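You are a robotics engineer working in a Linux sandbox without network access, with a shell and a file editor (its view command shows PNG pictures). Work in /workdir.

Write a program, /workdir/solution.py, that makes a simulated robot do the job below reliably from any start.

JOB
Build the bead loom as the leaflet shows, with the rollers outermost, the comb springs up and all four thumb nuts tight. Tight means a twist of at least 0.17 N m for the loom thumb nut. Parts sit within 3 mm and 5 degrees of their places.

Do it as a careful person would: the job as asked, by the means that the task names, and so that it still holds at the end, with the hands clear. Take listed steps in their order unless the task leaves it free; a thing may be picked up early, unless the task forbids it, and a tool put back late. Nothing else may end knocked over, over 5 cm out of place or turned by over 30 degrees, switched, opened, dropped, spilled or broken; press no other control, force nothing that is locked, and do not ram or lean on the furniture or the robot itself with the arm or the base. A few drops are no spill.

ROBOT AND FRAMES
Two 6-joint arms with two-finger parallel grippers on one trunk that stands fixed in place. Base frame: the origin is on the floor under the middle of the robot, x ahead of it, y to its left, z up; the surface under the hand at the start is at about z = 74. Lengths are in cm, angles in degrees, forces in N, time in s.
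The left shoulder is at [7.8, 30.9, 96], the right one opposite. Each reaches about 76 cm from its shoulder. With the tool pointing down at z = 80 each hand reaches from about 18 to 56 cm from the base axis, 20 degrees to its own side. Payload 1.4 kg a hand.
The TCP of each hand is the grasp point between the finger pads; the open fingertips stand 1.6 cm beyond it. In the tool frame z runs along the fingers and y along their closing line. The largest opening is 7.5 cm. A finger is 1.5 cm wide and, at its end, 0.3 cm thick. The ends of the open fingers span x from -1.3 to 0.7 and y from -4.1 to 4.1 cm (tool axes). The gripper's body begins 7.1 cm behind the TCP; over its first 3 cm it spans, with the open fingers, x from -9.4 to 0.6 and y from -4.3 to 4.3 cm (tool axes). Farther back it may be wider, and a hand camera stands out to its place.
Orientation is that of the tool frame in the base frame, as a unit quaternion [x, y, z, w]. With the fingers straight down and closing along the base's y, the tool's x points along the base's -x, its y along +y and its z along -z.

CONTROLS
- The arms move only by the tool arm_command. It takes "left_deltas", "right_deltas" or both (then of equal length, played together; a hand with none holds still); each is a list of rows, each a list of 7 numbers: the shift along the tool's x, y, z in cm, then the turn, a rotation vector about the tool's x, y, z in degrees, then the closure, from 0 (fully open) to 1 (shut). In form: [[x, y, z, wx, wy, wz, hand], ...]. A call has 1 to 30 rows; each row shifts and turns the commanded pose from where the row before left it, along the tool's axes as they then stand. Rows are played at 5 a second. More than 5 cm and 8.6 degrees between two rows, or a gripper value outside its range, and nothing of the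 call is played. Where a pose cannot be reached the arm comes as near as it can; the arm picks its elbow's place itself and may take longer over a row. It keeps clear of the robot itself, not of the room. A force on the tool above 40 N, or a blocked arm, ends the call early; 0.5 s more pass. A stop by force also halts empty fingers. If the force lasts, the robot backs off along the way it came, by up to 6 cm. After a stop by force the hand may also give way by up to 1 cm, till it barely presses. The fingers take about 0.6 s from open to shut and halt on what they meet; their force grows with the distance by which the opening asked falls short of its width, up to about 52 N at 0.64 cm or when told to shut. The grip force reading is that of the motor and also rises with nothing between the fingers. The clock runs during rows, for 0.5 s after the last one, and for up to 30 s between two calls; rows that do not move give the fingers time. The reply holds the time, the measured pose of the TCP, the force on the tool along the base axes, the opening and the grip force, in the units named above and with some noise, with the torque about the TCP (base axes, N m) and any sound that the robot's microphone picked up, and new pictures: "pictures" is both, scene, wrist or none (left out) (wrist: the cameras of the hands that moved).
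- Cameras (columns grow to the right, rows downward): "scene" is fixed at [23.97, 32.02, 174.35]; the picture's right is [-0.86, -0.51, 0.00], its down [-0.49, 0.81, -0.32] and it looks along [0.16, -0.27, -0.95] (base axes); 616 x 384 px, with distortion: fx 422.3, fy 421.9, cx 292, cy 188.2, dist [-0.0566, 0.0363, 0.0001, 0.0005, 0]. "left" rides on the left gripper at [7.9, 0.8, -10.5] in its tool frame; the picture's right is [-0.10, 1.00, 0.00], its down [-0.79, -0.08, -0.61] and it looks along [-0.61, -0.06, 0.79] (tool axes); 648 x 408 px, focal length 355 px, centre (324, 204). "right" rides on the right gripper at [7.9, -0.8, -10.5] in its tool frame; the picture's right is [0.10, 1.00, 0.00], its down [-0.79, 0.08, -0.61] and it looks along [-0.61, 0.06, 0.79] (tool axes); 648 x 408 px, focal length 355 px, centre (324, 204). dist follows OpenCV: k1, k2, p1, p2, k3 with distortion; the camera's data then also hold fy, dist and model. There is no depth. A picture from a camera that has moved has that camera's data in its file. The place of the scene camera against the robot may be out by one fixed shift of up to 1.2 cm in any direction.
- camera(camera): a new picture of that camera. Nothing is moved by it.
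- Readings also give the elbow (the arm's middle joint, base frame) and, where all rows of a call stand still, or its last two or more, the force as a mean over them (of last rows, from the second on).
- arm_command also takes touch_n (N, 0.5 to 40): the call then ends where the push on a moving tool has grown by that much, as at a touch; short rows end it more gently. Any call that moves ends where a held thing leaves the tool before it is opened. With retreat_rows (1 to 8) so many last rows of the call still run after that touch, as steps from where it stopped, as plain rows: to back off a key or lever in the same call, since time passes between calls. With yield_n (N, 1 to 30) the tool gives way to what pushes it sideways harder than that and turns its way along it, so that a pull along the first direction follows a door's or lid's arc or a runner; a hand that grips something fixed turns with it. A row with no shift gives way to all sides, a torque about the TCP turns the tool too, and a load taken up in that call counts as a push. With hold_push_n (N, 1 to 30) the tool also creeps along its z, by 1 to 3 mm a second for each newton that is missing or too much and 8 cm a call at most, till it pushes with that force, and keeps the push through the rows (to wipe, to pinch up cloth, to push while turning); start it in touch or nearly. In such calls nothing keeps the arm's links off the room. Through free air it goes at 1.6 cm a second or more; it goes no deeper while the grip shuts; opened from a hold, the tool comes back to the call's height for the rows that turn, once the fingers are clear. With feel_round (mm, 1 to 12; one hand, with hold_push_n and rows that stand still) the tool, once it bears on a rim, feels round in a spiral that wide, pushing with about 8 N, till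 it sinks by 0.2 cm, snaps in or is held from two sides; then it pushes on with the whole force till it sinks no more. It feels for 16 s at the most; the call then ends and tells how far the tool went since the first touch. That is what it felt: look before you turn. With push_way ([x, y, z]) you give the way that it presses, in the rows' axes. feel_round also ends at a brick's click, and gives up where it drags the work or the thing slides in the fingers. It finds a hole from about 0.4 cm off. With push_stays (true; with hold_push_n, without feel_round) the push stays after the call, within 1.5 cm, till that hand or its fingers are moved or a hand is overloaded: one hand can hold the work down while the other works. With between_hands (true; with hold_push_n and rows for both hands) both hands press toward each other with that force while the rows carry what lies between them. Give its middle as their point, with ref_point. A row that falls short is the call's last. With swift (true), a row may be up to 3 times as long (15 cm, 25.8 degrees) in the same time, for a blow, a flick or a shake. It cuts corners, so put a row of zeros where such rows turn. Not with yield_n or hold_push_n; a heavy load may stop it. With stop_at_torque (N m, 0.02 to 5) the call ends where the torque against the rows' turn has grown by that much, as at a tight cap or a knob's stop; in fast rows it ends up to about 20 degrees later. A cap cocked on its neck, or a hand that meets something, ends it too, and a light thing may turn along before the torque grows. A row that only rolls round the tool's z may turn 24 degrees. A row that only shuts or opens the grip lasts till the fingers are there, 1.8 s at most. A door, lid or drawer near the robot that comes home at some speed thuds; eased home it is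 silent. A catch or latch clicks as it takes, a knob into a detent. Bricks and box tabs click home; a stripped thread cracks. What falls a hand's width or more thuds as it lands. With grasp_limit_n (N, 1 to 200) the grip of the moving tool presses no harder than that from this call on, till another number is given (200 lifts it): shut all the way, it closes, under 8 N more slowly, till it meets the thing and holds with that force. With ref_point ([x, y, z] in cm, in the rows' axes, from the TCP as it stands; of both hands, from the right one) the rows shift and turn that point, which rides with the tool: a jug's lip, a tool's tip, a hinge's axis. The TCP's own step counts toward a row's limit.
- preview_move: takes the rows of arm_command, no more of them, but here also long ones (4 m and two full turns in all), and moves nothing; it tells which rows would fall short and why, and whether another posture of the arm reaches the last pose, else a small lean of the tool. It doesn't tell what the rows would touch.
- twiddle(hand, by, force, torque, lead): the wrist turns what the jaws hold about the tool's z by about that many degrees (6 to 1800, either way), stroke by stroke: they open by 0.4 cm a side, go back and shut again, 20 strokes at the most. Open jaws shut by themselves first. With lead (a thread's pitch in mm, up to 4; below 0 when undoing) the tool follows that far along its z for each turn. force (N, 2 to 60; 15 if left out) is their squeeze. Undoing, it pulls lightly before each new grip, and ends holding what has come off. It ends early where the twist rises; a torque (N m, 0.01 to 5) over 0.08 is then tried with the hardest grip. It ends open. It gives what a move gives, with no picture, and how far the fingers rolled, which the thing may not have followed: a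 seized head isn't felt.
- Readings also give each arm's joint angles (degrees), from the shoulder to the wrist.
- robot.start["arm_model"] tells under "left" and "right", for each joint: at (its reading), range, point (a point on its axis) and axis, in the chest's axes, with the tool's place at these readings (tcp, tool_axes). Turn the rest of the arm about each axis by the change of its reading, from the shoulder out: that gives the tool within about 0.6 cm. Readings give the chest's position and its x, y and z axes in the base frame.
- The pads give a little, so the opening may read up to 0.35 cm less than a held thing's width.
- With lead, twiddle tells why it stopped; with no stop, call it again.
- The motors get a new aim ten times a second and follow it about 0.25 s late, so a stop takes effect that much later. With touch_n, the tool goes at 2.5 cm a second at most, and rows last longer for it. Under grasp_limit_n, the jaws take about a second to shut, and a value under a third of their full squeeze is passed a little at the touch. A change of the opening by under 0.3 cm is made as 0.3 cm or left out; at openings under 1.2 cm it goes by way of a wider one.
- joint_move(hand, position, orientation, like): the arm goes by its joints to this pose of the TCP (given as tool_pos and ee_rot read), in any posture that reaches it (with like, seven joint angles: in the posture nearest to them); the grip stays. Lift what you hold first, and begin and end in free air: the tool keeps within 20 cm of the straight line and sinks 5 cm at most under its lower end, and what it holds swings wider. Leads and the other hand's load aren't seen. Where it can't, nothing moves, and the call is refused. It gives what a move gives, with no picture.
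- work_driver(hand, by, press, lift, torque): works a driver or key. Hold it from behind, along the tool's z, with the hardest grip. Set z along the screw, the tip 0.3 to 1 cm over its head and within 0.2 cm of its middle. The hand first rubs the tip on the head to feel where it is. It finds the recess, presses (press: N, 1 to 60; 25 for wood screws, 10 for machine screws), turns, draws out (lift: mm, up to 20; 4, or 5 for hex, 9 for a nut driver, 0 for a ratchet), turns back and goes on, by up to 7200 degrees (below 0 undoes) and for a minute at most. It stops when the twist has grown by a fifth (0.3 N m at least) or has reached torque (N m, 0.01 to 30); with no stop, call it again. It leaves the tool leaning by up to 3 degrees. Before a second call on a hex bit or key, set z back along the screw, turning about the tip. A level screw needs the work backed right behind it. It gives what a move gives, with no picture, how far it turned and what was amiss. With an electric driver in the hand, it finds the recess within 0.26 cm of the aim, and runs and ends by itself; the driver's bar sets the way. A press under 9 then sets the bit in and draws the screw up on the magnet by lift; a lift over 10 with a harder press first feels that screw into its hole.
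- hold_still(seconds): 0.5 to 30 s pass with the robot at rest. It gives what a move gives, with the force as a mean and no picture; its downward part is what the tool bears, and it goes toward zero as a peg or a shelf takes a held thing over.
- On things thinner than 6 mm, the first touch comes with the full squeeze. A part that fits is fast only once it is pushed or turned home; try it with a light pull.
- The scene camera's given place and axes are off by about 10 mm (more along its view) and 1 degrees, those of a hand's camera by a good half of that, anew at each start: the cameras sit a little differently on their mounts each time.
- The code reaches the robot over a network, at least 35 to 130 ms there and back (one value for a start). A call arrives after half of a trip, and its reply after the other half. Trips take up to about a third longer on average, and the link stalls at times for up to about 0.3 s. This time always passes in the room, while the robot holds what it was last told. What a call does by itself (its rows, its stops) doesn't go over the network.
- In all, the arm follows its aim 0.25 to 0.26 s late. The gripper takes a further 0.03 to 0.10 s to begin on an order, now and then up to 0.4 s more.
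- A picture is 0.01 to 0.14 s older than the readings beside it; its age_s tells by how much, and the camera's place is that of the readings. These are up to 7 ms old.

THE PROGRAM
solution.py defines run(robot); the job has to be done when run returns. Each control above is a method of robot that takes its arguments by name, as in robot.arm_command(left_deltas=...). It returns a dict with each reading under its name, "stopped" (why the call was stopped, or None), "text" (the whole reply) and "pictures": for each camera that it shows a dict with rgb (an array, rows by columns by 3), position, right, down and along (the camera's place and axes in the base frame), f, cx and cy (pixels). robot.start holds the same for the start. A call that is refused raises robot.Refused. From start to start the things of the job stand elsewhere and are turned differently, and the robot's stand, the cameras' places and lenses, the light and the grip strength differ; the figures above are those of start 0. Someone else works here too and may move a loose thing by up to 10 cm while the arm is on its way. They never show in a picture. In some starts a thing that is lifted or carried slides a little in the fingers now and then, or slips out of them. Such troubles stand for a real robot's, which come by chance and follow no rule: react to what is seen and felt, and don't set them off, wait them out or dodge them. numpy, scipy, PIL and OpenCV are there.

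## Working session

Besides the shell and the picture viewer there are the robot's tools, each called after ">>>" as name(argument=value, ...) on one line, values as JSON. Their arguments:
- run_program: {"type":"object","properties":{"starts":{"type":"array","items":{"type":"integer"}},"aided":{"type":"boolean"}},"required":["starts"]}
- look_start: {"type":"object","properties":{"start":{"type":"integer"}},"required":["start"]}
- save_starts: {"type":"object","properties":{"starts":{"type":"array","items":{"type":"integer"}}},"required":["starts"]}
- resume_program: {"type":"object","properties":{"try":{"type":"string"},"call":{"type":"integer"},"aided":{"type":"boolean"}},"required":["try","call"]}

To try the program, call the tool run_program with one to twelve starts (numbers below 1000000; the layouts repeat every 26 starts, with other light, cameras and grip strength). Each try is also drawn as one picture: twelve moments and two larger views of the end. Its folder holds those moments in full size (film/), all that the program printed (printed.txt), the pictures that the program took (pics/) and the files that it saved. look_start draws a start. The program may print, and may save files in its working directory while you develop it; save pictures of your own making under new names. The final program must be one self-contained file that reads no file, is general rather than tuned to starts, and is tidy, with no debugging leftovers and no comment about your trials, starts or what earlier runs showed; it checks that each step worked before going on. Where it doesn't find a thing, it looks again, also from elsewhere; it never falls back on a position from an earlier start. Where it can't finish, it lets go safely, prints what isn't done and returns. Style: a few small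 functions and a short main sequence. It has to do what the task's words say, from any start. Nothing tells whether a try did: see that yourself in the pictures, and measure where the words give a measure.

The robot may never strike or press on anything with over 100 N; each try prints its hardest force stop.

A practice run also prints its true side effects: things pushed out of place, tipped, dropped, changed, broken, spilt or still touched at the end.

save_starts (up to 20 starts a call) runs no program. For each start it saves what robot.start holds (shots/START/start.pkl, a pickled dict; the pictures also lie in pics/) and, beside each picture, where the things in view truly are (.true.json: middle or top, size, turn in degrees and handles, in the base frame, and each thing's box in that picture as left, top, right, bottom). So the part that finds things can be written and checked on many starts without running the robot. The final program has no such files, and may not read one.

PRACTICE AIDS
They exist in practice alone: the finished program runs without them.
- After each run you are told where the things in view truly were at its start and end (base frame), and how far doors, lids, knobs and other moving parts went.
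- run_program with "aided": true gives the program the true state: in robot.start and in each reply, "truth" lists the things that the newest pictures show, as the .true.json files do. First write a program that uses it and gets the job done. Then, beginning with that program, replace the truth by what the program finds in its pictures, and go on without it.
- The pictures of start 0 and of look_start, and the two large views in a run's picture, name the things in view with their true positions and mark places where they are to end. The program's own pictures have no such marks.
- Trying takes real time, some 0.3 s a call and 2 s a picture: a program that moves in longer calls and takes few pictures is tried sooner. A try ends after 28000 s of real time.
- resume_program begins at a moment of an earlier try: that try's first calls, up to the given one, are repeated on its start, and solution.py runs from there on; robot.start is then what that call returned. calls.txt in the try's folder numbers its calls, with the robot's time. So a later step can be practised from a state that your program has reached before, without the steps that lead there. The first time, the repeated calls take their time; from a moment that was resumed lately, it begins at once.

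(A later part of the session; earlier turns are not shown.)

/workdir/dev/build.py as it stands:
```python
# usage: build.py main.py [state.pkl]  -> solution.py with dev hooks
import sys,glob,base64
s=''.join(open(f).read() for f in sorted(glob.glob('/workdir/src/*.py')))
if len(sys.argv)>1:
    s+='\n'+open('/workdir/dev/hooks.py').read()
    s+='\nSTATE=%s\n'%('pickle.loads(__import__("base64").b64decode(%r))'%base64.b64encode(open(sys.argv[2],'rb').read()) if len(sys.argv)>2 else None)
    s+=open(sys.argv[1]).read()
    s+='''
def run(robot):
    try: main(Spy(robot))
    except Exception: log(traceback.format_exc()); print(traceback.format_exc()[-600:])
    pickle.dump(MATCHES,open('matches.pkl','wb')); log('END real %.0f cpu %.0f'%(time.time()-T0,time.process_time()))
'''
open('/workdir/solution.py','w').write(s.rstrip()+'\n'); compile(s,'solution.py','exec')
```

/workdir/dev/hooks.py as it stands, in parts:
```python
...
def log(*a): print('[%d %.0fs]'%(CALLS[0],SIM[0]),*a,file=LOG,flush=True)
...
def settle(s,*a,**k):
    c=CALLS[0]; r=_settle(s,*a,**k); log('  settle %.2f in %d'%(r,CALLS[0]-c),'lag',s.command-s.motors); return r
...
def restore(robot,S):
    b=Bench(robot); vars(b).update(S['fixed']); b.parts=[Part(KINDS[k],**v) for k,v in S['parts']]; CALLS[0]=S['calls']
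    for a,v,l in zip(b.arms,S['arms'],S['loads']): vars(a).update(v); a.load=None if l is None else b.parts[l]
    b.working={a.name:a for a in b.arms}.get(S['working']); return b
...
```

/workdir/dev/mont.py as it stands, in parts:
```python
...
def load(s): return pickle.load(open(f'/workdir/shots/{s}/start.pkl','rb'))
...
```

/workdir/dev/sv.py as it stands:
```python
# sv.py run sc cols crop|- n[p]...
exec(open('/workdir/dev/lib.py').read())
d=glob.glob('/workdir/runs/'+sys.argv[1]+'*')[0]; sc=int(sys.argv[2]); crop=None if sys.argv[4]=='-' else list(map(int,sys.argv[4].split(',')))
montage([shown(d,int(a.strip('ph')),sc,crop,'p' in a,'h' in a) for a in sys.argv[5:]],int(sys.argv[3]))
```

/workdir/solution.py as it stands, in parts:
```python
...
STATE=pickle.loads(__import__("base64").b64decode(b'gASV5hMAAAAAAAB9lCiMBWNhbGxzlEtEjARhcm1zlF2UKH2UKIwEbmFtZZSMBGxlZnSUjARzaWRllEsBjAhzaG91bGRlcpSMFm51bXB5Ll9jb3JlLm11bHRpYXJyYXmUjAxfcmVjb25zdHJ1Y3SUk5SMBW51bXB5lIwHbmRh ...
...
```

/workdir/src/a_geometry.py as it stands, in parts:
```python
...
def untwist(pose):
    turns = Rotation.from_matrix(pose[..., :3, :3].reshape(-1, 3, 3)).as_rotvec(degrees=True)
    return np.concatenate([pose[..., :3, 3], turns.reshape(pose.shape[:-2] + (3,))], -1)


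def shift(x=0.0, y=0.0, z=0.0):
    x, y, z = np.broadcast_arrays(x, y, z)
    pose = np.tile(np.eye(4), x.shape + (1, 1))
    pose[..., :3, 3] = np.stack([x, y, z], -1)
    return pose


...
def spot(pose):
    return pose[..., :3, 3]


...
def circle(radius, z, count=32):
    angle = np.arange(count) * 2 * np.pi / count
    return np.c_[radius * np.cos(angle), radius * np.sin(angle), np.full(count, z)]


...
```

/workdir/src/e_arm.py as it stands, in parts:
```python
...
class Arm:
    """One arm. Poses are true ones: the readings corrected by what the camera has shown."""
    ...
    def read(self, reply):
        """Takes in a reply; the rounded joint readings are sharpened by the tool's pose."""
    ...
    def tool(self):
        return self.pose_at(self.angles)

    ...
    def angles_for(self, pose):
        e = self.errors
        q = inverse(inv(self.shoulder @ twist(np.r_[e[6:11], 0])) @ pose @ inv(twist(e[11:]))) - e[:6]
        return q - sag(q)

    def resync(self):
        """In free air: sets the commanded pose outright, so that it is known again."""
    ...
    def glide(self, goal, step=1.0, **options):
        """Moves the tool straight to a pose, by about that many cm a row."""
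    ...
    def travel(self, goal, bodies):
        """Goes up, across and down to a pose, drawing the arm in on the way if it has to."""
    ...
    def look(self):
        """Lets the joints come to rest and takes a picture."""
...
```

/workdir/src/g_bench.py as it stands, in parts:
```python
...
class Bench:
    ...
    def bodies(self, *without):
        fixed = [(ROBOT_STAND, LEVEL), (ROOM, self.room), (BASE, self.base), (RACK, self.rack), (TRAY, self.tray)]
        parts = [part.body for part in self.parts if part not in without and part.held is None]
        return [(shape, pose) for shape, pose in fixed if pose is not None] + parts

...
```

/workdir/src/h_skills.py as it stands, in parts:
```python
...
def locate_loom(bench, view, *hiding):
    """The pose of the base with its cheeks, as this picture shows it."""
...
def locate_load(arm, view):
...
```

```bash
cd /workdir; cut -c1-170 runs/012_start13/log.txt | grep -v " v[0-9]" | head -100
```

```text
[68 0s] plan left 1 0.00033348852038372667 1.4 [  37.86   48.06   80.13   88.15 -156.79   -0.55] [ 47.69  26.89  80.2  124.14 130.34  -0.  ]
[74 169s]   settle 0.93 in 1 lag [ 0.54  1.77  0.44 -0.61  1.28  0.48]
[77 173s]   settle 0.64 in 1 lag [-0.02  1.53  0.51  0.81  0.07 -0.52]
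[79 176s]    taken F [-0.8  0.3 -1.6] gap 1.32 lag [ 0.02 -2.11 -1.34  1.24 -0.02  0.01]
[79 176s] CHECKPOINT  real 27 cpu 1
[82 186s]    look F [ 1.3 -0.3  0.7] gap 1.32 lag [-0.27  0.7   0.53 -0.17 -0.12 -0.49] off [0.1  0.02 3.65] [ 0.27 -0.21  0.52]
[84 188s]    look F [ 0.1 -1.4  0. ] gap 1.32 lag [-0.03  0.71  0.52 -0.67 -0.67 -0.52] off [ 0.32 -0.02  2.49] [ 0.14 -0.85  0.18]
[92 196s]   settle 0.69 in 8 lag [ 0.16 -2.41  0.1   0.68 -0.71  0.6 ]
[92 196s]    settled F [ 1.9 -0.2 -1.7] gap 1.32 lag [ 0.16 -2.41  0.1   0.68 -0.71  0.6 ] off [ 0.13 -0.05  1.73] [ 0.03 -0.27 -0.2 ]
[93 197s]    sunk F [-1.2  0.9  1.6] gap 1.32 lag [ 0.13  1.25  0.3   0.46 -0.75  0.52] off [-0.07  0.03  1.34] [ 0.21  0.38 -0.08]
[94 199s]    press 2 F [ 1.1 -0.1  6.4] gap 1.32 lag [-0.    1.42  1.78 -1.9  -0.61  0.11] off [-0.02  0.06  1.28] [ 0.23  0.17 -0.12]
[95 200s]    press 6 F [ 2.  -1.   2.4] gap 1.32 lag [ 0.02  2.3   1.02 -0.35 -1.48  0.16] off [-0.01  0.07  0.39] [ 0.19 -0.07 -0.21]
[96 201s]    press 6 F [ 0.  -0.7  7. ] gap 1.32 lag [ 0.08  2.87  1.23 -1.02 -1.5   0.25] off [-0.02  0.04  0.04] [ 0.2  -0.13 -0.38]
[97 202s]    press 6 F [1.3 0.1 9. ] gap 1.32 lag [ 0.09  3.17  1.46 -1.52 -1.6   0.31] off [-0.03  0.03  0.03] [ 0.3  -0.15 -0.46]
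[98 203s]    press 10 F [-0.1 -0.5 12. ] gap 1.32 lag [ 0.07  4.32  2.2  -1.93 -2.47  0.32] off [-0.06  0.04  0.03] [ 0.29 -0.05 -0.44]
[99 204s]    press 14 F [-0.6 -0.5 18.1] gap 1.32 lag [ 0.02  5.41  2.89 -2.22 -3.41  0.31] off [-0.09  0.09 -0.04] [ 0.28 -0.01 -0.36]
[100 206s]    press 18 F [-0.3  0.2 22.1] gap 1.32 lag [ 0.14  6.58  3.72 -2.8  -4.39  0.25] off [-0.15  0.03 -0.05] [ 0.33  0.11 -0.47]
[101 207s]    press 22 F [ 0.5 -0.8 27.2] gap 1.32 lag [ 0.09  7.67  4.08 -3.21 -5.35  0.34] off [-0.43  0.07 -0.24] [ 0.39  0.49 -0.51]
[102 208s]    press 22 F [ 0.3 -0.3 26.8] gap 1.32 lag [ 0.11  7.24  5.3  -4.29 -5.33  0.32] off [-0.43  0.03 -0.22] [ 0.38  0.46 -0.55]
[103 209s]    look F [-1.3 -0.2  6.7] gap 1.32 lag [ 0.04  0.76  1.06 -0.66 -0.91  0.31] off [-0.01  0.08  0.01] [ 0.53 -0.03 -0.46]
[107 213s] CHECKPOINT  real 131 cpu 2
[107 213s] plan left 3 5.208435006648853e-05 1.4 [  47.35   42.32   80.07   88.22 -156.87   -0.24] [ 38.71  26.46  80.2  124.14 130.34  -0.  ]
[112 225s]   settle 0.73 in 1 lag [0.51 1.73 0.47 0.77 1.24 0.58]
[119 232s]   settle 0.84 in 5 lag [ 0.22 -1.83  0.21  0.75 -1.09  0.4 ]
[121 235s]    taken F [-1.1  0.3 -1.7] gap 1.32 lag [-0.02 -2.04 -1.92  1.6   0.01  0.12]
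[121 235s] CHECKPOINT  real 175 cpu 2
[124 244s]    look F [ 0.9  0.4 -0.3] gap 1.32 lag [-0.29  0.7   0.52  0.03 -0.21 -0.5 ] off [ 0.1  -0.04  3.4 ] [-0.05 -0.64  0.93]
[126 246s]    look F [-0.1 -0.8  0.1] gap 1.32 lag [-0.02  0.71  0.45 -0.64 -0.67 -0.48] off [ 0.28 -0.06  2.23] [-0.02 -0.63 -0.15]
[136 256s]   settle 0.89 in 10 lag [ 0.26 -1.59  0.3  -0.56 -0.7   0.42]
[136 256s]    settled F [ 2.4 -0.3 -0.6] gap 1.32 lag [ 0.26 -1.59  0.3  -0.56 -0.7   0.42] off [ 0.11 -0.05  1.67] [ 0.15 -0.13  0.  ]
[137 258s]    sunk F [-0.4 -0.1  0.6] gap 1.32 lag [ 0.19  1.37  0.36 -0.52 -0.73  0.42] off [-0.01  0.05  1.32] [0.31 0.35 0.1 ]
[138 259s]    press 2 F [ 0.9 -0.2  6.8] gap 1.32 lag [-0.    1.3   1.82 -2.19 -0.56 -0.21] off [0.   0.07 1.29] [0.25 0.34 0.22]
[139 260s]    press 6 F [-0.2 -0.2  2.6] gap 1.32 lag [ 0.17  1.76  0.94 -0.36 -1.48  0.06] off [-0.02  0.    0.41] [ 0.23 -0.08 -0.31]
[140 261s]    press 6 F [0.7 0.  7.1] gap 1.32 lag [ 0.11  2.32  1.16 -0.95 -1.48  0.27] off [ 0.   -0.02 -0.04] [ 0.2  -0.19 -0.44]
[141 262s]    press 6 F [ 0.4 -1.4 10.2] gap 1.32 lag [ 0.02  2.92  1.34 -1.71 -1.5   0.32] off [-0.02  0.05 -0.02] [ 0.22 -0.18 -0.37]
[142 263s]    press 10 F [ 0.5 -1.1 14.5] gap 1.32 lag [ 0.11  3.79  1.98 -2.1  -2.44  0.22] off [-0.03  0.06 -0.02] [ 0.3  -0.17 -0.39]
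[143 264s]    press 14 F [ 0.3 -2.6 18.1] gap 1.32 lag [ 0.1   4.64  2.57 -2.5  -3.39  0.2 ] off [-0.07  0.1  -0.06] [ 0.34 -0.06 -0.37]
[144 266s]    press 18 F [ 0.9 -1.5 24.1] gap 1.32 lag [ 0.14  5.56  3.19 -3.08 -4.33  0.13] off [-0.15  0.1  -0.09] [ 0.36  0.04 -0.36]
[145 267s]    press 22 F [ 0.7  0.2 26.9] gap 1.32 lag [ 0.04  6.38  3.7  -3.67 -5.24  0.17] off [-0.36  0.22 -0.2 ] [ 0.41  0.34 -0.28]
[146 268s]    press 22 F [ 0.3 -1.3 29.2] gap 1.32 lag [ 0.11  6.07  4.43 -4.35 -5.23  0.06] off [-0.37  0.21 -0.21] [ 0.42  0.35 -0.28]
[147 269s]    look F [ 0.1 -1.5  8.9] gap 1.32 lag [ 0.19  0.83  0.91 -0.58 -0.81  0.03] off [-0.01  0.13  0.01] [ 0.6  -0.32  0.03]
[151 273s] CHECKPOINT  real 308 cpu 3
[151 273s] plan left 0 1.1316288446260152 6.8 [ 51.72  39.58  80.14  42.7  152.25  -8.23] [ 48.65   1.91  80.25  -3.84 157.46   0.76]
[160 286s]   settle 4.20 in 5 lag [-0.29  4.65  0.74 -1.13  1.21 -1.24]
[166 293s]   settle 0.93 in 4 lag [ 0.21 -2.32 -1.   -0.99 -1.2  -0.49]
[168 296s]    taken F [-0.5  0.5 -2. ] gap 6.78 lag [-0.01 -2.19 -1.66  1.36  0.02  0.02]
[168 296s] CHECKPOINT  real 360 cpu 4
[170 302s]    look F [-1.9  0.9  0.1] gap 6.78 lag [-0.14  0.68  0.54 -0.68  0.69  0.58] off [-0.12 -0.2   3.26] [-1.99 -0.1  -1.12]
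[172 305s]    look F [-2.6  4.3  0. ] gap 6.78 lag [-0.32  0.73 -0.42  0.35  0.68  0.5 ] off [-0.08  0.08  2.35] [-0.28 -1.14 -0.62]
[184 316s]   settle 1.86 in 12 lag [ 0.08  0.7  -0.4  -0.56 -1.42 -0.51]
[184 316s]    settled F [ 0.   0.5 -0.7] gap 6.78 lag [ 0.08  0.7  -0.4  -0.56 -1.42 -0.51] off [ 0.14 -0.05  1.84] [-0.68 -1.3   0.1 ]
[185 318s]    sunk F [-1.6  1.1  0.4] gap 6.78 lag [ 0.04  1.8  -0.3  -0.27 -1.24 -0.41] off [ 0.29 -0.18  1.86] [-1.   -1.48  0.01]
[186 319s]    press 2 F [-5.3  4.9 -0.6] gap 6.78 lag [ 0.07  2.21 -2.17  1.5  -0.14 -0.02] off [ 0.24 -0.35  1.72] [-0.46 -0.54 -0.09]
[187 320s]    press 2 F [-3.6  2.8  0.1] gap 6.78 lag [-0.01  0.68 -0.79  0.5  -0.09  0.17] off [ 0.34 -0.5   1.99] [-0.51 -0.62 -0.19]
[188 321s]    press 6 F [-4.8  3.4  0.7] gap 6.78 lag [-0.08  1.89 -1.25  1.28 -0.46  0.28] off [-0.02 -0.2   1.4 ] [ 0.36  0.5  -0.17]
[189 322s]    press 6 F [ 2.3 -0.6 11.9] gap 6.78 lag [ 0.01  3.58  1.57 -0.64 -0.56  0.28] off [-0.25 -0.08  1.34] [ 0.29  0.26 -0.23]
[190 323s]    press 10 F [ 2.3 -1.9 15.8] gap 6.78 lag [-0.11  4.43  3.69 -0.61 -0.86  0.43] off [-0.27  0.02  1.31] [ 0.2   0.21 -0.21]
[191 324s]    look F [0.3 1.2 5.3] gap 6.78 lag [-0.08  0.61  1.01 -0.63 -0.69  0.39] off [-0.35 -0.09  1.57] [-0.04  0.52 -0.2 ]
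[193 326s]    look F [-3.3  2.3 -1.1] gap 6.78 lag [ 0.21  0.49 -0.62  0.57  0.58 -0.08] off [-0.35  0.04  1.51] [ 0.27  0.68 -0.16]
[205 338s]   settle 4.39 in 12 lag [ 0.13 -1.08 -0.11 -1.14 -1.49 -0.06]
[205 338s]    settled F [0.7 0.4 0.1] gap 6.78 lag [ 0.13 -1.08 -0.11 -1.14 -1.49 -0.06] off [-0.07  0.07  1.66] [ 0.19  0.   -0.04]
[206 340s]    sunk F [-0.7  1.4  0.2] gap 6.78 lag [ 0.09  1.61  0.02 -0.73 -1.16 -0.05] off [ 0.1  -0.17  1.69] [-0.38 -0.21 -0.1 ]
[207 341s]    press 2 F [-3.1  1.9  2.7] gap 6.78 lag [-0.04  2.64 -0.48  0.29 -0.06  0.19] off [ 0.07 -0.19  1.53] [-0.23 -0.17 -0.16]
[208 342s]    press 2 F [-1.6  1.3  4.6] gap 6.78 lag [-0.07  2.68 -0.2  -0.04 -0.05  0.23] off [ 0.04 -0.18  1.52] [-0.22 -0.15 -0.17]
[209 343s]    press 6 F [-0.1  0.1  8.3] gap 6.78 lag [-0.02  4.33  0.24  0.79 -0.46  0.28] off [-0.03 -0.19  1.51] [-0.18 -0.19 -0.25]
[210 344s]    press 10 F [-1.3  1.5 12.6] gap 6.78 lag [-0.07  5.49  1.59  1.15 -0.84  0.39] off [-0.04 -0.16  1.45] [-0.11 -0.15 -0.27]
[211 345s]    look F [-0.3  1.1  4.6] gap 6.78 lag [-0.14  0.63  1.04  0.5  -0.59  0.35] off [ 0.33 -0.2   1.39] [-0.2  -0.33 -0.07]
[213 347s]    look F [ 1.3 -1.1 -1.6] gap 6.78 lag [-0.07 -1.39  0.72  0.47 -0.05  0.14] off [-0.19  0.11  1.51] [0.34 0.29 0.03]
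[222 356s]   settle 0.55 in 9 lag [ 0.14 -2.66  0.2  -0.59 -0.01 -0.52]
[222 356s]    settled F [ 4.2 -2.4 -0.7] gap 6.78 lag [ 0.14 -2.66  0.2  -0.59 -0.01 -0.52] off [ 0.17 -0.05  1.72] [-0.2  -0.38  0.11]
[223 357s]    sunk F [-1.1  1.3  1.3] gap 6.78 lag [ 0.15  1.56  0.13 -0.49 -0.06 -0.5 ] off [ 0.15 -0.02  1.54] [-0.07 -0.31  0.09]
[224 358s]    press 2 F [ 0.9 -1.   4. ] gap 6.78 lag [-0.03  2.83 -0.49  0.11 -0.33 -0.01] off [0.14 0.03 1.55] [-0.09 -0.35  0.1 ]
[225 360s]    press 6 F [ 0.3 -0.1  8.1] gap 6.78 lag [ 0.09  4.13  0.56  0.64 -0.77 -0.02] off [ 0.07 -0.03  1.52] [-0.01 -0.36 -0.01]
[226 361s]    press 10 F [-1.7  1.4 11.6] gap 6.78 lag [ 0.04  5.53  1.51  1.15 -1.16  0.13] off [ 0.03 -0.03  1.47] [ 0.06 -0.32 -0.07]
[227 362s]    look F [-1.5  0.4  5.5] gap 6.78 lag [-0.01  0.53  1.23  0.38 -0.69  0.12] off [ 0.32 -0.11  1.37] [-0.07 -0.42 -0.01]
[229 364s]    look F [ 0.6 -1.4 -1.4] gap 6.78 lag [-0.08 -0.94 -0.96  0.24 -0.76  0.09] off [-0.53  0.42  1.57] [0.81 0.88 0.01]
[239 373s]   settle 0.42 in 10 lag [-0.02 -0.5  -0.84  1.22 -1.29  0.02]
[239 373s]    settled F [ 2.1 -2.5  0.3] gap 6.78 lag [-0.02 -0.5  -0.84  1.22 -1.29  0.02] off [-0.   -0.07  1.78] [-0.07 -0.29 -0.01]
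[240 375s]    sunk F [-2.3  2.2  0.4] gap 6.78 lag [-0.06  1.31  0.08  0.51 -1.1   0.05] off [-0.07 -0.05  1.74] [-0.05  0.07 -0.03]
[241 376s]    press 2 F [0.  0.4 3.7] gap 6.78 lag [ 0.    2.21  0.38 -0.82 -0.18  0.19] off [-0.34  0.1   1.55] [ 0.29  0.34 -0.18]
[242 377s]    press 2 F [ 3.7 -2.7  8.8] gap 6.78 lag [-0.05  1.35  2.43 -1.87 -0.17  0.21] off [-0.38  0.15  1.52] [ 0.22  0.25 -0.13]
[243 378s]    press 6 F [ 2.1 -1.3 12.6] gap 6.78 lag [-0.14  3.18  2.46 -0.63 -0.55  0.24] off [-0.28  0.25  1.52] [ 0.04 -0.05 -0.  ]
[244 379s]    press 10 F [ 2.9 -0.9 16.2] gap 6.78 lag [-0.01  4.95  2.61  0.39 -0.99  0.11] off [-0.31  0.24  1.48] [ 0.05 -0.1  -0.02]
[245 380s]    look F [ 1.9 -2.3  2.3] gap 6.78 lag [-0.02  0.62  0.94  0.4  -0.69  0.12] off [-0.22  0.08  1.53] [-0.12 -0.02 -0.02]
[247 382s]    look F [-2.1  1.8 -0.7] gap 6.78 lag [-0.03  0.89 -0.94  0.76  0.08 -0.01] off [-0.33  0.22  1.65] [ 0.25  0.21 -0.02]
[259 394s]   settle 1.02 in 12 lag [ 0.01  0.61 -0.53  1.11 -0.69 -0.09]
[259 394s]    settled F [-0.1  2.  -0.7] gap 6.78 lag [ 0.01  0.61 -0.53  1.11 -0.69 -0.09] off [ 0.12 -0.19  1.8 ] [-0.44 -0.71 -0.01]
[260 396s]    sunk F [-0.4  1.1 -0.2] gap 6.78 lag [ 0.02  1.92 -0.75  1.2  -0.7  -0.02] off [ 0.1  -0.17  1.81] [-0.4  -0.72 -0.09]
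[261 397s]    press 2 F [-2.9  3.   0. ] gap 6.78 lag [-0.05  2.56 -2.03  1.51 -0.19  0.14] off [-0.07 -0.01  0.85] [ 0.1   0.08 -0.06]
[262 398s]    press 2 F [ 0.3 -0.9  0.3] gap 6.78 lag [-0.07  2.18 -0.48  0.45 -0.22  0.13] off [-0.12  0.11  0.26] [ 0.05 -0.05 -0.02]
[263 399s]    press 2 F [ 2.9 -2.2  6.3] gap 6.78 lag [-0.03  2.05  0.75 -0.6  -0.22  0.04] off [-0.15  0.14  0.12] [ 0.01 -0.05  0.02]
[264 400s]    press 2 F [ 1.8 -1.7  8.2] gap 6.78 lag [-0.02  1.95  1.22 -0.96 -0.22  0.04] off [-0.16  0.13  0.1 ] [ 0.   -0.06  0.  ]
[265 401s]    press 6 F [ 0.6 -0.1  9.6] gap 6.78 lag [-0.02  3.32  2.26 -0.53 -0.67  0.08] off [-0.14  0.15  0.12] [ 0.11 -0.09  0.02]
[266 403s]    press 10 F [ 2.3 -1.5 15.9] gap 6.78 lag [ 0.03  5.06  2.36  0.54 -1.11  0.11] off [-0.19  0.15  0.06] [ 0.14 -0.17 -0.04]
[267 404s]    press 14 F [ 0.4 -0.7 18.1] gap 6.78 lag [ 0.07  6.47  3.35  1.05 -1.5   0.18] off [-0.26  0.11  0.  ] [ 0.18 -0.16 -0.13]
[268 405s]    press 18 F [ 0.1  0.3 22.3] gap 6.78 lag [-0.06  7.9   4.1   1.61 -1.83  0.31] off [-0.31  0.24 -0.13] [ 0.27 -0.   -0.06]
[269 406s]    press 18 F [ 0.5 -1.3 21.7] gap 6.78 lag [-0.01  7.54  4.86  0.88 -1.86  0.24] off [-0.43  0.35 -0.25] [ 0.43  0.2  -0.04]
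[270 407s]    press 18 F [ 0.8 -1.1 23.8] gap 6.75 lag [-0.03  7.2   5.68  0.41 -1.85  0.25] off [-0.39  0.37 -0.25] [ 0.32  0.07 -0.01]
[271 408s]    press 22 F [-1.2  0.  26.7] gap 6.75 lag [ 0.07  9.25  5.28  1.93 -2.28  0.3 ] off [-0.43  0.31 -0.3 ] [ 0.24 -0.17 -0.17]
[272 410s]    look F [ 2.2 -3.   5.4] gap 6.75 lag [-0.03  0.93  1.04  0.99 -0.69  0.2 ] off [-0.11  0.03  0.13] [-0.18  0.17  0.02]
```

```bash
cd /workdir; cut -c1-170 runs/012_start13/log.txt | sed -n '/^\[151 /,/^\[170 /p' | head -12;  cut -c1-170 runs/012_start13/log.txt | sed -n '/^\[272 /,$p' | head -12; ls runs/012_start13/v*.pkl | tail -1; python3 dev/sv.py 012_start13 1 2 - 12 13 29p 30p
```

```text
[151 273s]   v11 FRAME n337 e0.93 c0.97 at [43.84 14.27 74.05] d [0.03 0.08 0.05] [0.01 0.12 0.08]
[151 273s]   v11 CHEEK n121 e0.83 c0.83 at [38.76 26.57 76.25] d [ 0.03  0.04 -0.01] [ 0.4  -0.39 -0.51]
[151 273s] CHECKPOINT  real 308 cpu 3
[151 273s] plan left 0 1.1316288446260152 6.8 [ 51.72  39.58  80.14  42.7  152.25  -8.23] [ 48.65   1.91  80.25  -3.84 157.46   0.76]
[154 279s]   v12 CHEEK n125 e0.98 c1.00 at [51.79 39.3  76.03] d [-0.16 -0.15 -0.07] [0.17 0.66 0.57]
[160 286s]   settle 4.20 in 5 lag [-0.29  4.65  0.74 -1.13  1.21 -1.24]
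[161 287s]   v13 CHEEK n127 e1.00 c1.00 at [51.89 39.13 76.12] d [ 0.1  -0.17  0.1 ] [ 2.61 -0.37  0.14]
[166 293s]   settle 0.93 in 4 lag [ 0.21 -2.32 -1.   -0.99 -1.2  -0.49]
[168 296s]    taken F [-0.5  0.5 -2. ] gap 6.78 lag [-0.01 -2.19 -1.66  1.36  0.02  0.02]
[168 296s] CHECKPOINT  real 360 cpu 4
[170 302s]   v14 CHEEK n154 e0.85 c1.00 at [48.38  1.61 79.49] d [-0.12 -0.14 -0.1 ] [-2.08 -0.7  -0.85]
[272 410s]   v24 CHEEK n149 e0.74 c1.00 at [48.7   1.89 76.18] d [-0.04  0.01  0.  ] [0.29 0.99 0.08]
[272 410s]   v24 FRAME n57 e1.00 c1.00 at [43.66 14.1  73.86] d [-0.15 -0.09 -0.14] [-0.01  0.1   0.15]
[272 410s]    look F [ 2.2 -3.   5.4] gap 6.75 lag [-0.03  0.93  1.04  0.99 -0.69  0.2 ] off [-0.11  0.03  0.13] [-0.18  0.17  0.02]
[276 414s]   v25 FRAME n159 e0.97 c1.00 at [43.54 14.08 74.02] d [-0.27 -0.11  0.02] [-0.23  0.54  0.  ]
[276 414s]   v25 CHEEK n124 e0.94 c1.00 at [48.66  1.82 76.23] d [-0.01 -0.    0.  ] [0.  0.1 0.1]
[276 414s] CHECKPOINT  real 750 cpu 6
[276 414s] plan left 2 0.0715584344787622 1.4 [ 42.55  45.14  80.13 -84.96 151.19   6.08] [ 39.92   1.54  80.2  120.27 126.28  -7.88]
[279 421s]   v26 CHEEK n144 e0.16 c0.74 at [42.57 45.32 76.02] d [ 0.01  0.11 -0.11] [-0.52  0.16  0.18]
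[279 421s] Traceback (most recent call last):
  File "solution.py", line 1314, in run
    try: main(Spy(robot))
         ~~~~^^^^^^^^^^^^
runs/012_start13/v026.pklTraceback (most recent call last):
  File "/workdir/dev/sv.py", line 4, in <module>
    montage([shown(d,int(a.strip('ph')),sc,crop,'p' in a,'h' in a) for a in sys.argv[5:]],int(sys.argv[3]))
             ~~~~~^^^^^^^^^^^^^^^^^^^^^^^^^^^^^^^^^^^^^^^^^^^^^^^^
  File "<string>", line 27, in shown
  File "<string>", line 24, in loadview
FileNotFoundError: [Errno 2] No such file or directory: '/workdir/runs/012_start13/v029.pkl'
```

View /workdir/view/a.png

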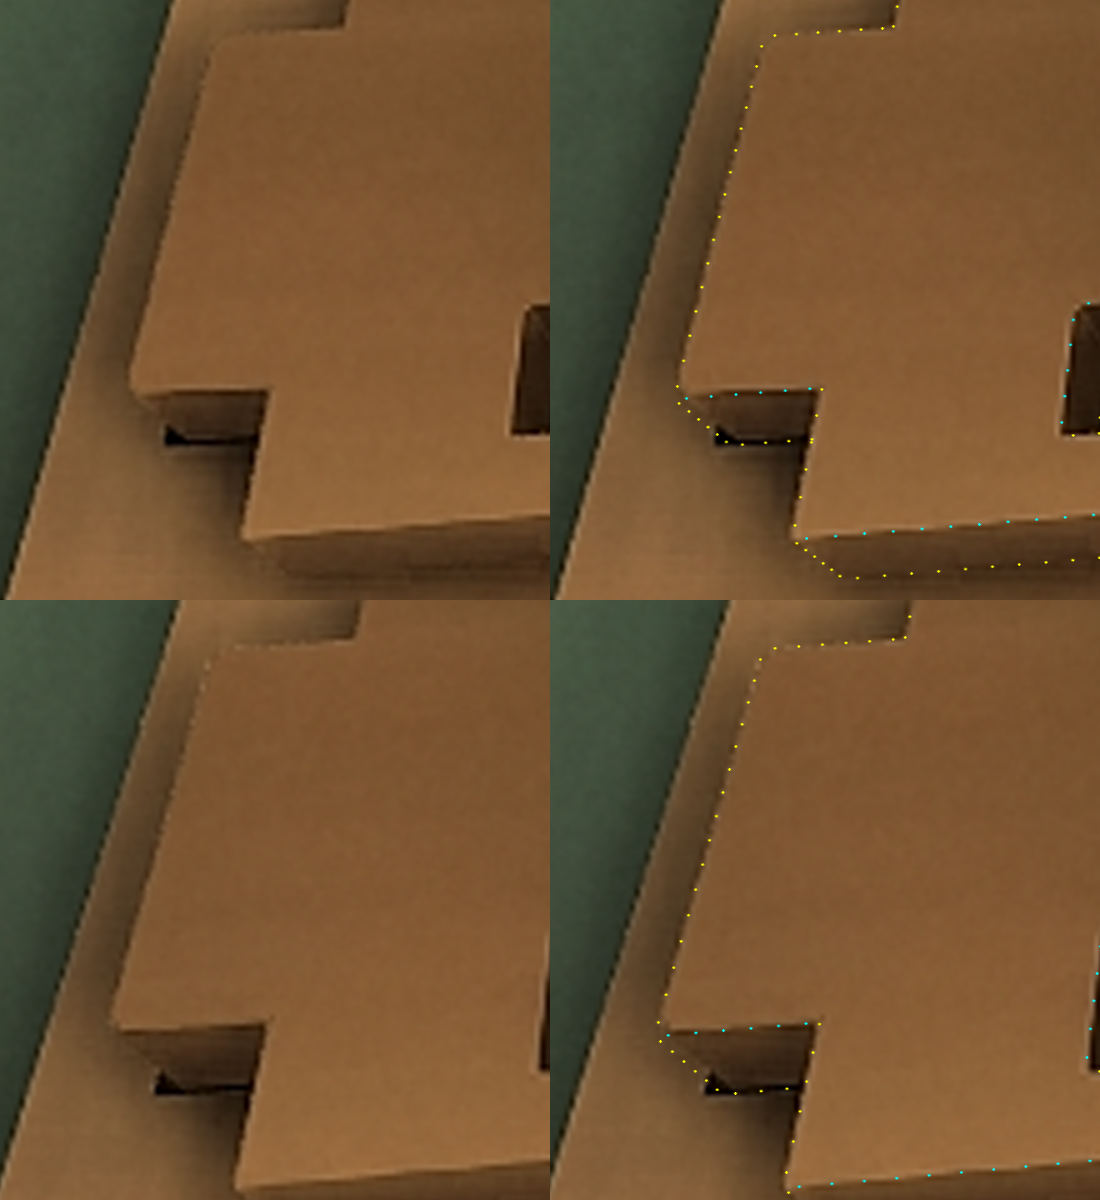

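```bash
cd /workdir; python3 dev/sv.py 012_start13 1 2 - 12 13 25p 26 && python3 - <<'E'
import cv2
im=cv2.imread('/workdir/view/a.png'); cv2.imwrite('/workdir/view/a.png',cv2.resize(im,None,fx=.8,fy=.8,interpolation=cv2.INTER_AREA))
E
```

```text
(no output)
```

View /workdir/view/a.png

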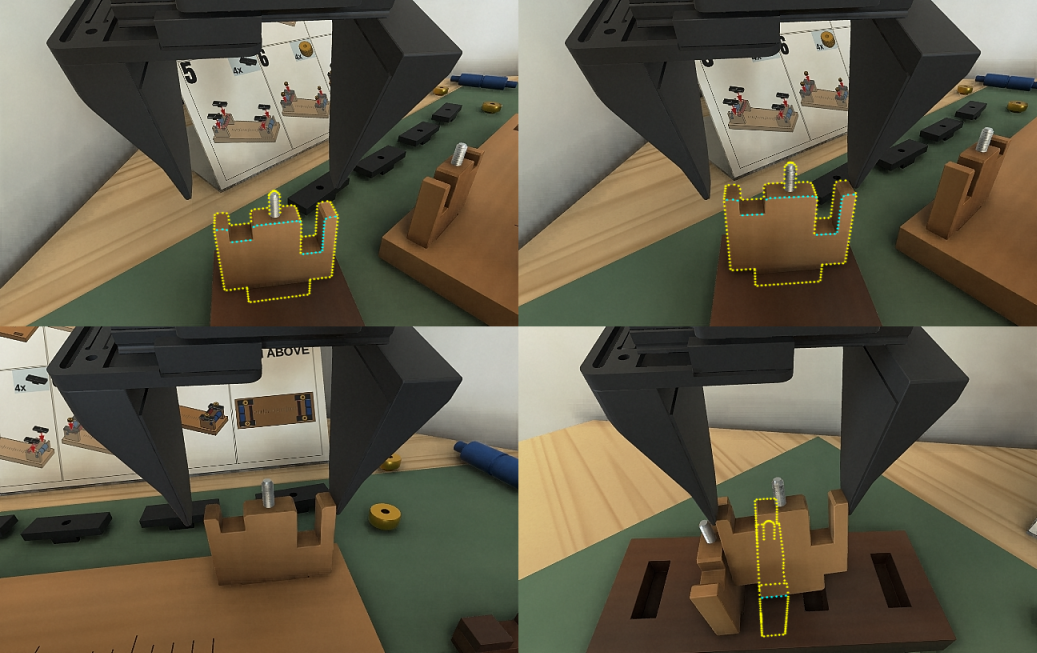

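```bash
cd /workdir; cat >> dev/hooks.py <<'E'
PLAYS=[]
_play=Arm.play
def play(s,commands,closures=None,**o):
    c0,m0=s.command.copy(),s.motors.copy(); r=_play(s,commands,closures,**o); PLAYS.append((CALLS[0],s.name,c0,m0,np.array(commands),s.motors.copy(),s.reply['time'],s.reply[s.name+'_contact_force'],traceback.extract_stack()[-2].name)); return r
Arm.play=play
def rep(arm,tag,goal=None,foot=np.eye(4)):
    r=arm.reply; log('  ',tag,'F',np.array(r[arm.name+'_contact_force']),'gap',arm.gap,'lag',arm.command-arm.motors,
      *(() if goal is None else ('off',spot(arm.tool@arm.load.held@foot)-spot(goal@foot),untwist(arm.tool@arm.load.held@inv(goal))[3:])))
E
sed -i "s/    pickle.dump(MATCHES,open('matches.pkl','wb')); log('END/    pickle.dump(PLAYS,open('plays.pkl','wb')); pickle.dump(MATCHES,open('matches.pkl','wb')); log('END/" dev/build.py
cat > dev/m3.py <<'E'
FOOT=shift(z=-1.45)
def main(robot):
    b=restore(robot,STATE); arm=b.working; part=arm.load; kind=part.kind
    seat=kind.seats[1 if arm.gap<3 else 0]
    def sight():
        v=arm.look(); locate_load(arm,v); goal=locate_loom(b,v,part.body)@seat; rep(arm,'look',goal,FOOT); return goal
    arm.travel(shift(z=kind.depth+2)@b.base@seat@inv(part.held),b.bodies())
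    goal=sight()
    for off in [(.25,0),(0,.25),(-.2,-.2),(-.15,.15),(0.1,-.3)]:
        arm.glide(shift(z=kind.depth+.6)@goal@inv(part.held),0.4); goal=sight()
        arm.settle(shift(*off,kind.depth)@goal@inv(part.held),spot(part.held@FOOT),0.08,6,above=0.35); rep(arm,'settled %s'%(off,),goal,FOOT)
        way=(arm.tool[:3,:3].T@[0,0,-1]).tolist()
        arm.play([arm.command]*5,hold_push_n=10,feel_round=5,push_way=way); rep(arm,'felt',goal,FOOT)
        arm.play([arm.command]*3); rep(arm,'still',goal,FOOT)
        arm.command=arm.motors.copy()
        p=arm.tool; arm.play(arm.angles_for(shift(z=np.linspace(0,4,6))@p)); rep(arm,'up',goal,FOOT); arm.resync(); goal=sight()
E
python3 dev/build.py dev/m3.py runs/012_start13/state0079.pkl
```

```text
(no output)
```

>>> resume_program(try="012_start13", call=79)

```text
start 13: the program ran to its end; ended at 318 s after 58 calls; force stops 0; side effects: loom cheek is still touched; picture: runs/013_start13/film.png
truly, at the start (base frame, cm): loom base middle [43.8, 10.6, 75.1], turned -90.0 degrees; loom cheek middle [39.4, 44.5, 78.5], turned -124.0 degrees; saddle cap middle [57.9, 25.0, 74.7], turned -88.0 degrees; loom cheek middle [43.9, 41.4, 78.5], turned 56.0 degrees; saddle cap middle [57.0, 15.7, 74.7], turned -92.0 degrees; loom cheek middle [48.5, 38.4, 78.5], turned -124.0 degrees; saddle cap middle [57.3, 5.6, 74.7], turned -90.0 degrees; loom cheek middle [53.0, 35.3, 78.5], turned -124.0 degrees; saddle cap middle [57.8, -4.7, 74.7], turned -84.0 degrees; warp roller middle [31.1, -12.0, 75.2], turned 179.0 degrees; comb bar middle [35.9, -34.3, 75.2], turned 165.0 degrees; warp roller middle [59.5, -25.6, 75.2], turned -82.0 degrees; comb bar middle [45.9, -33.9, 75.2], turned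 52.0 degrees; loom thumb nut middle [63.3, -16.2, 74.7], turned -138.0 degrees; loom thumb nut middle [49.0, -22.5, 74.7], turned -140.0 degrees; loom thumb nut middle [54.0, -11.5, 74.7], turned -102.0 degrees
truly, at the end (base frame, cm): loom base middle [43.8, 10.6, 75.1], turned -90.0 degrees; loom cheek middle [47.7, 22.6, 80.2], turned 91.0 degrees; saddle cap middle [57.9, 25.0, 74.7], turned -88.0 degrees; loom cheek middle [43.9, 41.4, 78.5], turned 56.0 degrees; saddle cap middle [57.0, 15.7, 74.7], turned -92.0 degrees; loom cheek middle [48.5, 38.4, 78.5], turned -124.0 degrees; saddle cap middle [57.3, 5.6, 74.7], turned -90.0 degrees; saddle cap middle [57.8, -4.7, 74.7], turned -84.0 degrees; warp roller middle [31.1, -12.0, 75.2], turned 179.0 degrees; comb bar middle [35.9, -34.3, 75.2], turned 165.0 degrees; warp roller middle [59.5, -25.6, 75.2], turned -82.0 degrees; comb bar middle [45.9, -33.9, 75.2], turned 52.0 degrees; loom thumb nut middle [63.3, -16.2, 74.7], turned -138.0 degrees; loom thumb nut middle [49.0, -22.5, 74.7], turned -140.0 degrees; loom thumb nut middle [54.0, -11.5, 74.7], turned -102.0 degrees; loom thumb nut middle [53.6, -32.2, 74.7], turned 70.0 degrees
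```

```bash
cd /workdir; cut -c1-330 runs/013_start13/log.txt | grep -v " v[0-9]" | head -70
```

```text
[82 186s]    look F [ 0.3  1.2 -0.6] gap 1.32 lag [-0.28  0.71  0.51 -0.17 -0.13 -0.5 ] off [0.1  0.06 3.65] [ 0.34 -0.15  0.58]
[84 188s]    look F [ 1.  -0.1  0.6] gap 1.32 lag [ 0.01  0.71  0.52 -0.67 -0.68 -0.5 ] off [ 0.28 -0.01  2.51] [ 0.04 -0.82  0.  ]
[90 194s]   settle 1.79 in 6 lag [-0.01 -1.96  0.33  0.62 -0.69 -0.52]
[90 194s]    settled (0.25, 0) F [ 1.6 -0.5 -1.5] gap 1.32 lag [-0.01 -1.96  0.33  0.62 -0.69 -0.52] off [0.17 0.03 1.53] [ 0.17 -0.26  0.05]
[91 199s] TEXT arm_command stopped in row 5 (left hand): it sank and bears again, or is held from two sides; the commanded pose is now the measured one ['the left tool went since the first touch: [-0.05, 0.02, -1.22]', 'stopped in row 5 (left hand): it sank and bears again, or is held from two sides; the commanded pose is now th
[91 199s]    felt F [-0.5 -0.9  4.3] gap 1.32 lag [-0.05 -0.25 -0.05 -0.05  0.    0.05] off [ 0.06  0.12 -0.03] [ 0.14 -1.13 -0.74]
[92 200s]    still F [-0.7  0.   1.7] gap 1.32 lag [-0.05 -0.23 -0.05 -0.06 -0.    0.05] off [ 0.07  0.12 -0.02] [ 0.13 -1.13 -0.74]
[93 202s]    up F [ 0.3 -0.2 -1.3] gap 1.32 lag [-0.   -2.18 -1.61  1.86 -0.01 -0.01] off [-0.67  0.28  1.63] [ 0.53  0.72 -0.74]
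[95 204s]    look F [ 0.9  0.6 -0.1] gap 1.32 lag [-0.02 -0.27 -0.1  -0.49  0.01  0.04] off [-1.    0.27  1.75] [ 0.69  1.18 -0.02]
[97 206s]    look F [-0.8  0.1  0.7] gap 1.32 lag [ 0.16  0.74 -0.62 -0.09 -0.67 -0.49] off [-0.32  0.07  2.06] [ 0.17  0.28 -0.74]
[102 211s]   settle 0.98 in 5 lag [-0.17  0.64 -0.48  0.74 -0.84  0.49]
[102 211s]    settled (0, 0.25) F [-1.8  1.4 -0.9] gap 1.32 lag [-0.17  0.64 -0.48  0.74 -0.84  0.49] off [0.14 0.3  1.8 ] [ 0.07 -0.45  0.18]
[103 229s] TEXT arm_command None ['the left tool went since the first touch: [0.07, -0.12, -0.01]']
[103 229s]    felt F [ 2.4  1.6 12.3] gap 1.32 lag [ 0.79 -0.21 -0.32  1.73 -2.69 -1.22] off [ 0.38 -0.02  1.34] [ 1.94 -1.19  0.76]
[104 230s]    still F [ 2.1  0.8 11.9] gap 1.32 lag [ 0.8  -0.22 -0.31  1.73 -2.68 -1.23] off [ 0.39 -0.03  1.34] [ 1.93 -1.2   0.75]
[105 232s]    up F [-0.2  0.4 -0.1] gap 1.32 lag [ 0.12 -2.59 -4.41  5.22  1.18  0.  ] off [-0.61 -0.32  1.32] [0.87 0.96 0.73]
[107 234s]    look F [ 0.1  1.6 -0.1] gap 1.32 lag [-0.09 -0.24 -0.14  0.03 -0.02  0.04] off [-0.59 -0.07  1.43] [0.91 1.07 0.93]
[109 236s]    look F [ 0.3 -0.9 -0.7] gap 1.32 lag [ 0.2  -1.18 -0.11 -0.56 -0.7  -0.34] off [ 0.04 -0.23  1.73] [ 0.33  0.09 -0.57]
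[110 237s]   settle 0.48 in 1 lag [ 0.21 -1.15 -0.08  0.64 -0.67  0.66]
[110 237s]    settled (-0.2, -0.2) F [ 1.1  0.3 -1.1] gap 1.32 lag [ 0.21 -1.15 -0.08  0.64 -0.67  0.66] off [-0.06 -0.23  1.77] [ 0.33  0.22 -0.16]
[111 255s] TEXT arm_command None ['the left tool went since the first touch: [0.15, -0.09, 0.03]']
[111 255s]    felt F [ 1.5  1.5 11.7] gap 1.32 lag [ 1.09 -1.19 -1.13  2.89 -1.97 -1.26] off [ 0.28 -0.66  1.37] [ 1.43 -1.3   0.84]
[112 256s]    still F [ 2.2  0.7 11.1] gap 1.32 lag [ 1.11 -1.2  -1.12  2.91 -1.99 -1.27] off [ 0.29 -0.67  1.37] [ 1.45 -1.33  0.82]
[113 258s]    up F [-0.7  0.4 -0.6] gap 1.32 lag [ 0.19 -2.63 -4.47  5.76  0.66  0.03] off [-0.45 -0.83  1.38] [0.89 0.26 0.7 ]
[115 260s]    look F [ 0.9  0.5 -0.7] gap 1.32 lag [-0.1  -0.23 -0.15  0.04 -0.07  0.06] off [-0.47 -0.55  1.44] [0.94 0.22 1.08]
[117 262s]    look F [-0.5  0.1 -0.7] gap 1.32 lag [ 0.22 -1.2  -0.64  0.65 -0.75 -0.44] off [-0.45 -0.06  1.54] [ 0.53  0.79 -0.27]
[121 266s]   settle 0.93 in 4 lag [ 0.49 -2.1  -0.61  0.79 -0.76 -0.41]
[121 266s]    settled (-0.15, 0.15) F [ 0.2 -1.4 -1.4] gap 1.32 lag [ 0.49 -2.1  -0.61  0.79 -0.76 -0.41] off [0.06 0.14 1.77] [ 0.35 -0.25  0.09]
[122 285s] TEXT arm_command None ['the left tool went since the first touch: [0.13, -0.1, -0.02]']
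[122 285s]    felt F [ 2.6  1.4 12.4] gap 1.32 lag [ 1.52 -0.9  -4.21  6.09 -2.25 -1.73] off [ 0.77 -0.31  1.3 ] [ 1.27 -3.52  0.41]
[123 286s]    still F [ 2.  -0.5 11.4] gap 1.32 lag [ 1.62 -0.86 -4.28  6.2  -2.31 -1.71] off [ 0.79 -0.36  1.31] [ 1.32 -3.61  0.29]
[124 288s]    up F [ 0.5  0.3 -1. ] gap 1.32 lag [ 0.05 -2.73 -4.26  5.19  0.68 -0.03] off [-0.17 -0.34  1.34] [ 0.8  -1.57  0.37]
[126 289s]    look F [ 0.8 -0.1  0. ] gap 1.32 lag [-0.15 -0.25 -0.11  0.19 -0.19  0.06] off [-0.08 -0.04  1.44] [ 0.94 -1.67  0.59]
[128 291s]    look F [-1.4  1.4 -0.2] gap 1.32 lag [ 0.21  0.72 -0.7   0.38 -0.61 -0.4 ] off [-0.12 -0.1   2.21] [ 0.29 -0.29 -0.03]
[132 295s]   settle 0.97 in 4 lag [ 0.18  0.71 -0.53  0.74  0.66 -0.39]
[132 295s]    settled (0.1, -0.3) F [-2.1  0.4  0.1] gap 1.32 lag [ 0.18  0.71 -0.53  0.74  0.66 -0.39] off [ 0.2  -0.35  1.81] [-0.33 -0.68 -0.01]
[133 314s] TEXT arm_command None ['the left tool went since the first touch: [0.09, -0.09, 0.02]']
[133 314s]    felt F [ 1.7  0.7 12.8] gap 1.32 lag [ 1.58  0.01 -0.62  1.72 -1.73 -1.5 ] off [ 0.39 -0.68  1.41] [ 2.16 -1.48 -0.41]
[134 315s]    still F [ 1.   0.6 11.7] gap 1.32 lag [ 1.59  0.02 -0.61  1.75 -1.73 -1.51] off [ 0.41 -0.69  1.42] [ 2.15 -1.53 -0.41]
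[135 316s]    up F [-0.8  0.4 -0.6] gap 1.32 lag [ 0.07 -2.66 -4.4   5.32  0.7  -0.01] off [-0.5  -0.68  1.39] [ 1.67  0.48 -0.37]
[137 318s]    look F [0.1 0.2 0.2] gap 1.32 lag [-0.11 -0.23 -0.13 -0.14 -0.12  0.04] off [-0.59 -0.45  1.47] [ 1.83  0.68 -0.06]
[137 318s] END real 432 cpu 3
```

```bash
cd /workdir; cat dev/plot.py; cat > /tmp/t.py <<'E'
exec(open('/workdir/dev/lib.py').read())
W,H=330,260; im=np.full((3*H,3*W+330,3),255,np.uint8)
cols=[(255,0,0),(0,0,255),(0,160,0),(200,0,200),(0,150,200),(0,0,0)]
def pt(j,row,x,y,xr,yr,c):
    cx=(j%3)*W+W//2+int(x/xr*W/2*.95); cy=(j//3)*H+H//2-int(y/yr*H/2*.95); cv2.circle(im,(cx,cy),2,c,-1)
im=np.full((2*H,3*W,3),255,np.uint8)
D=np.array([.5,1.4,1.0,1,1,1])
for j in range(6):
    for g in np.arange(-3,3.1,1):
        for t in np.linspace(-1,1,40): pt(j,0,g*D[j],t,2.7*D[j],1,(225,225,225))
    for g in (-.5,-.25,0,.25,.5):
        for t in np.linspace(-1,1,40): pt(j,0,t,g,1,.8,(225,225,225))
for i,st in enumerate((0,3,6)):
    d=pickle.load(open(f'runs/009_start{st}/fric.pkl','rb'))
    for k in (0,1):
        prev=d['stair'][-1][k][1]
        for amps,r in d['pulse']:
            q=r[k][1]
            for j in range(6): pt(j,0,amps[k][j],(q-prev)[j],2.7*D[j],.8,cols[2*i+k])
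            prev=q
cv2.imwrite('view/a.png',im)
E
python3 /tmp/t.py
```

```text
import cv2,numpy as np
COL=[(200,60,0),(0,0,220),(0,150,0),(160,0,160),(0,150,200),(90,90,90),(200,160,0)]
def panel(series,title='',w=320,h=260,xl=None,yl=None,line=False):
    im=np.full((h,w,3),255,np.uint8); X=np.concatenate([s[0] for s in series]);Y=np.concatenate([s[1] for s in series])
    xl=xl or (X.min(),X.max()+1e-9); yl=yl or (Y.min(),Y.max()+1e-9)
    f=lambda x,y:(int(30+(x-xl[0])/(xl[1]-xl[0])*(w-40)),int(h-18-(y-yl[0])/(yl[1]-yl[0])*(h-36)))
    for ax,l in enumerate((xl,yl)):
        st=10**np.floor(np.log10((l[1]-l[0])/2.2)); st*=2 if (l[1]-l[0])/st>10 else 1
        for v in np.arange(np.ceil(l[0]/st)*st,l[1]+1e-9,st):
            a,b=(f(v,yl[0]),f(v,yl[1])) if ax==0 else (f(xl[0],v),f(xl[1],v)); cv2.line(im,a,b,(170,)*3 if abs(v)<1e-9 else (225,)*3)
            cv2.putText(im,'%g'%round(v,4),(a[0]-8,h-4) if ax==0 else (0,a[1]+4),0,.33,(0,0,0))
    for i,(x,y) in enumerate(series):
        P=[f(a,b) for a,b in zip(x,y)]
        if line: cv2.polylines(im,[np.array(P)],False,COL[i%7],1,cv2.LINE_AA)
        else:
            for p in P: cv2.circle(im,p,1,COL[i%7],-1)
    cv2.putText(im,title,(35,12),0,.45,(0,0,0)); return im
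def save(rows,name='a'): cv2.imwrite(f'/workdir/view/{name}.png',np.vstack([np.hstack(r) for r in rows]))
```

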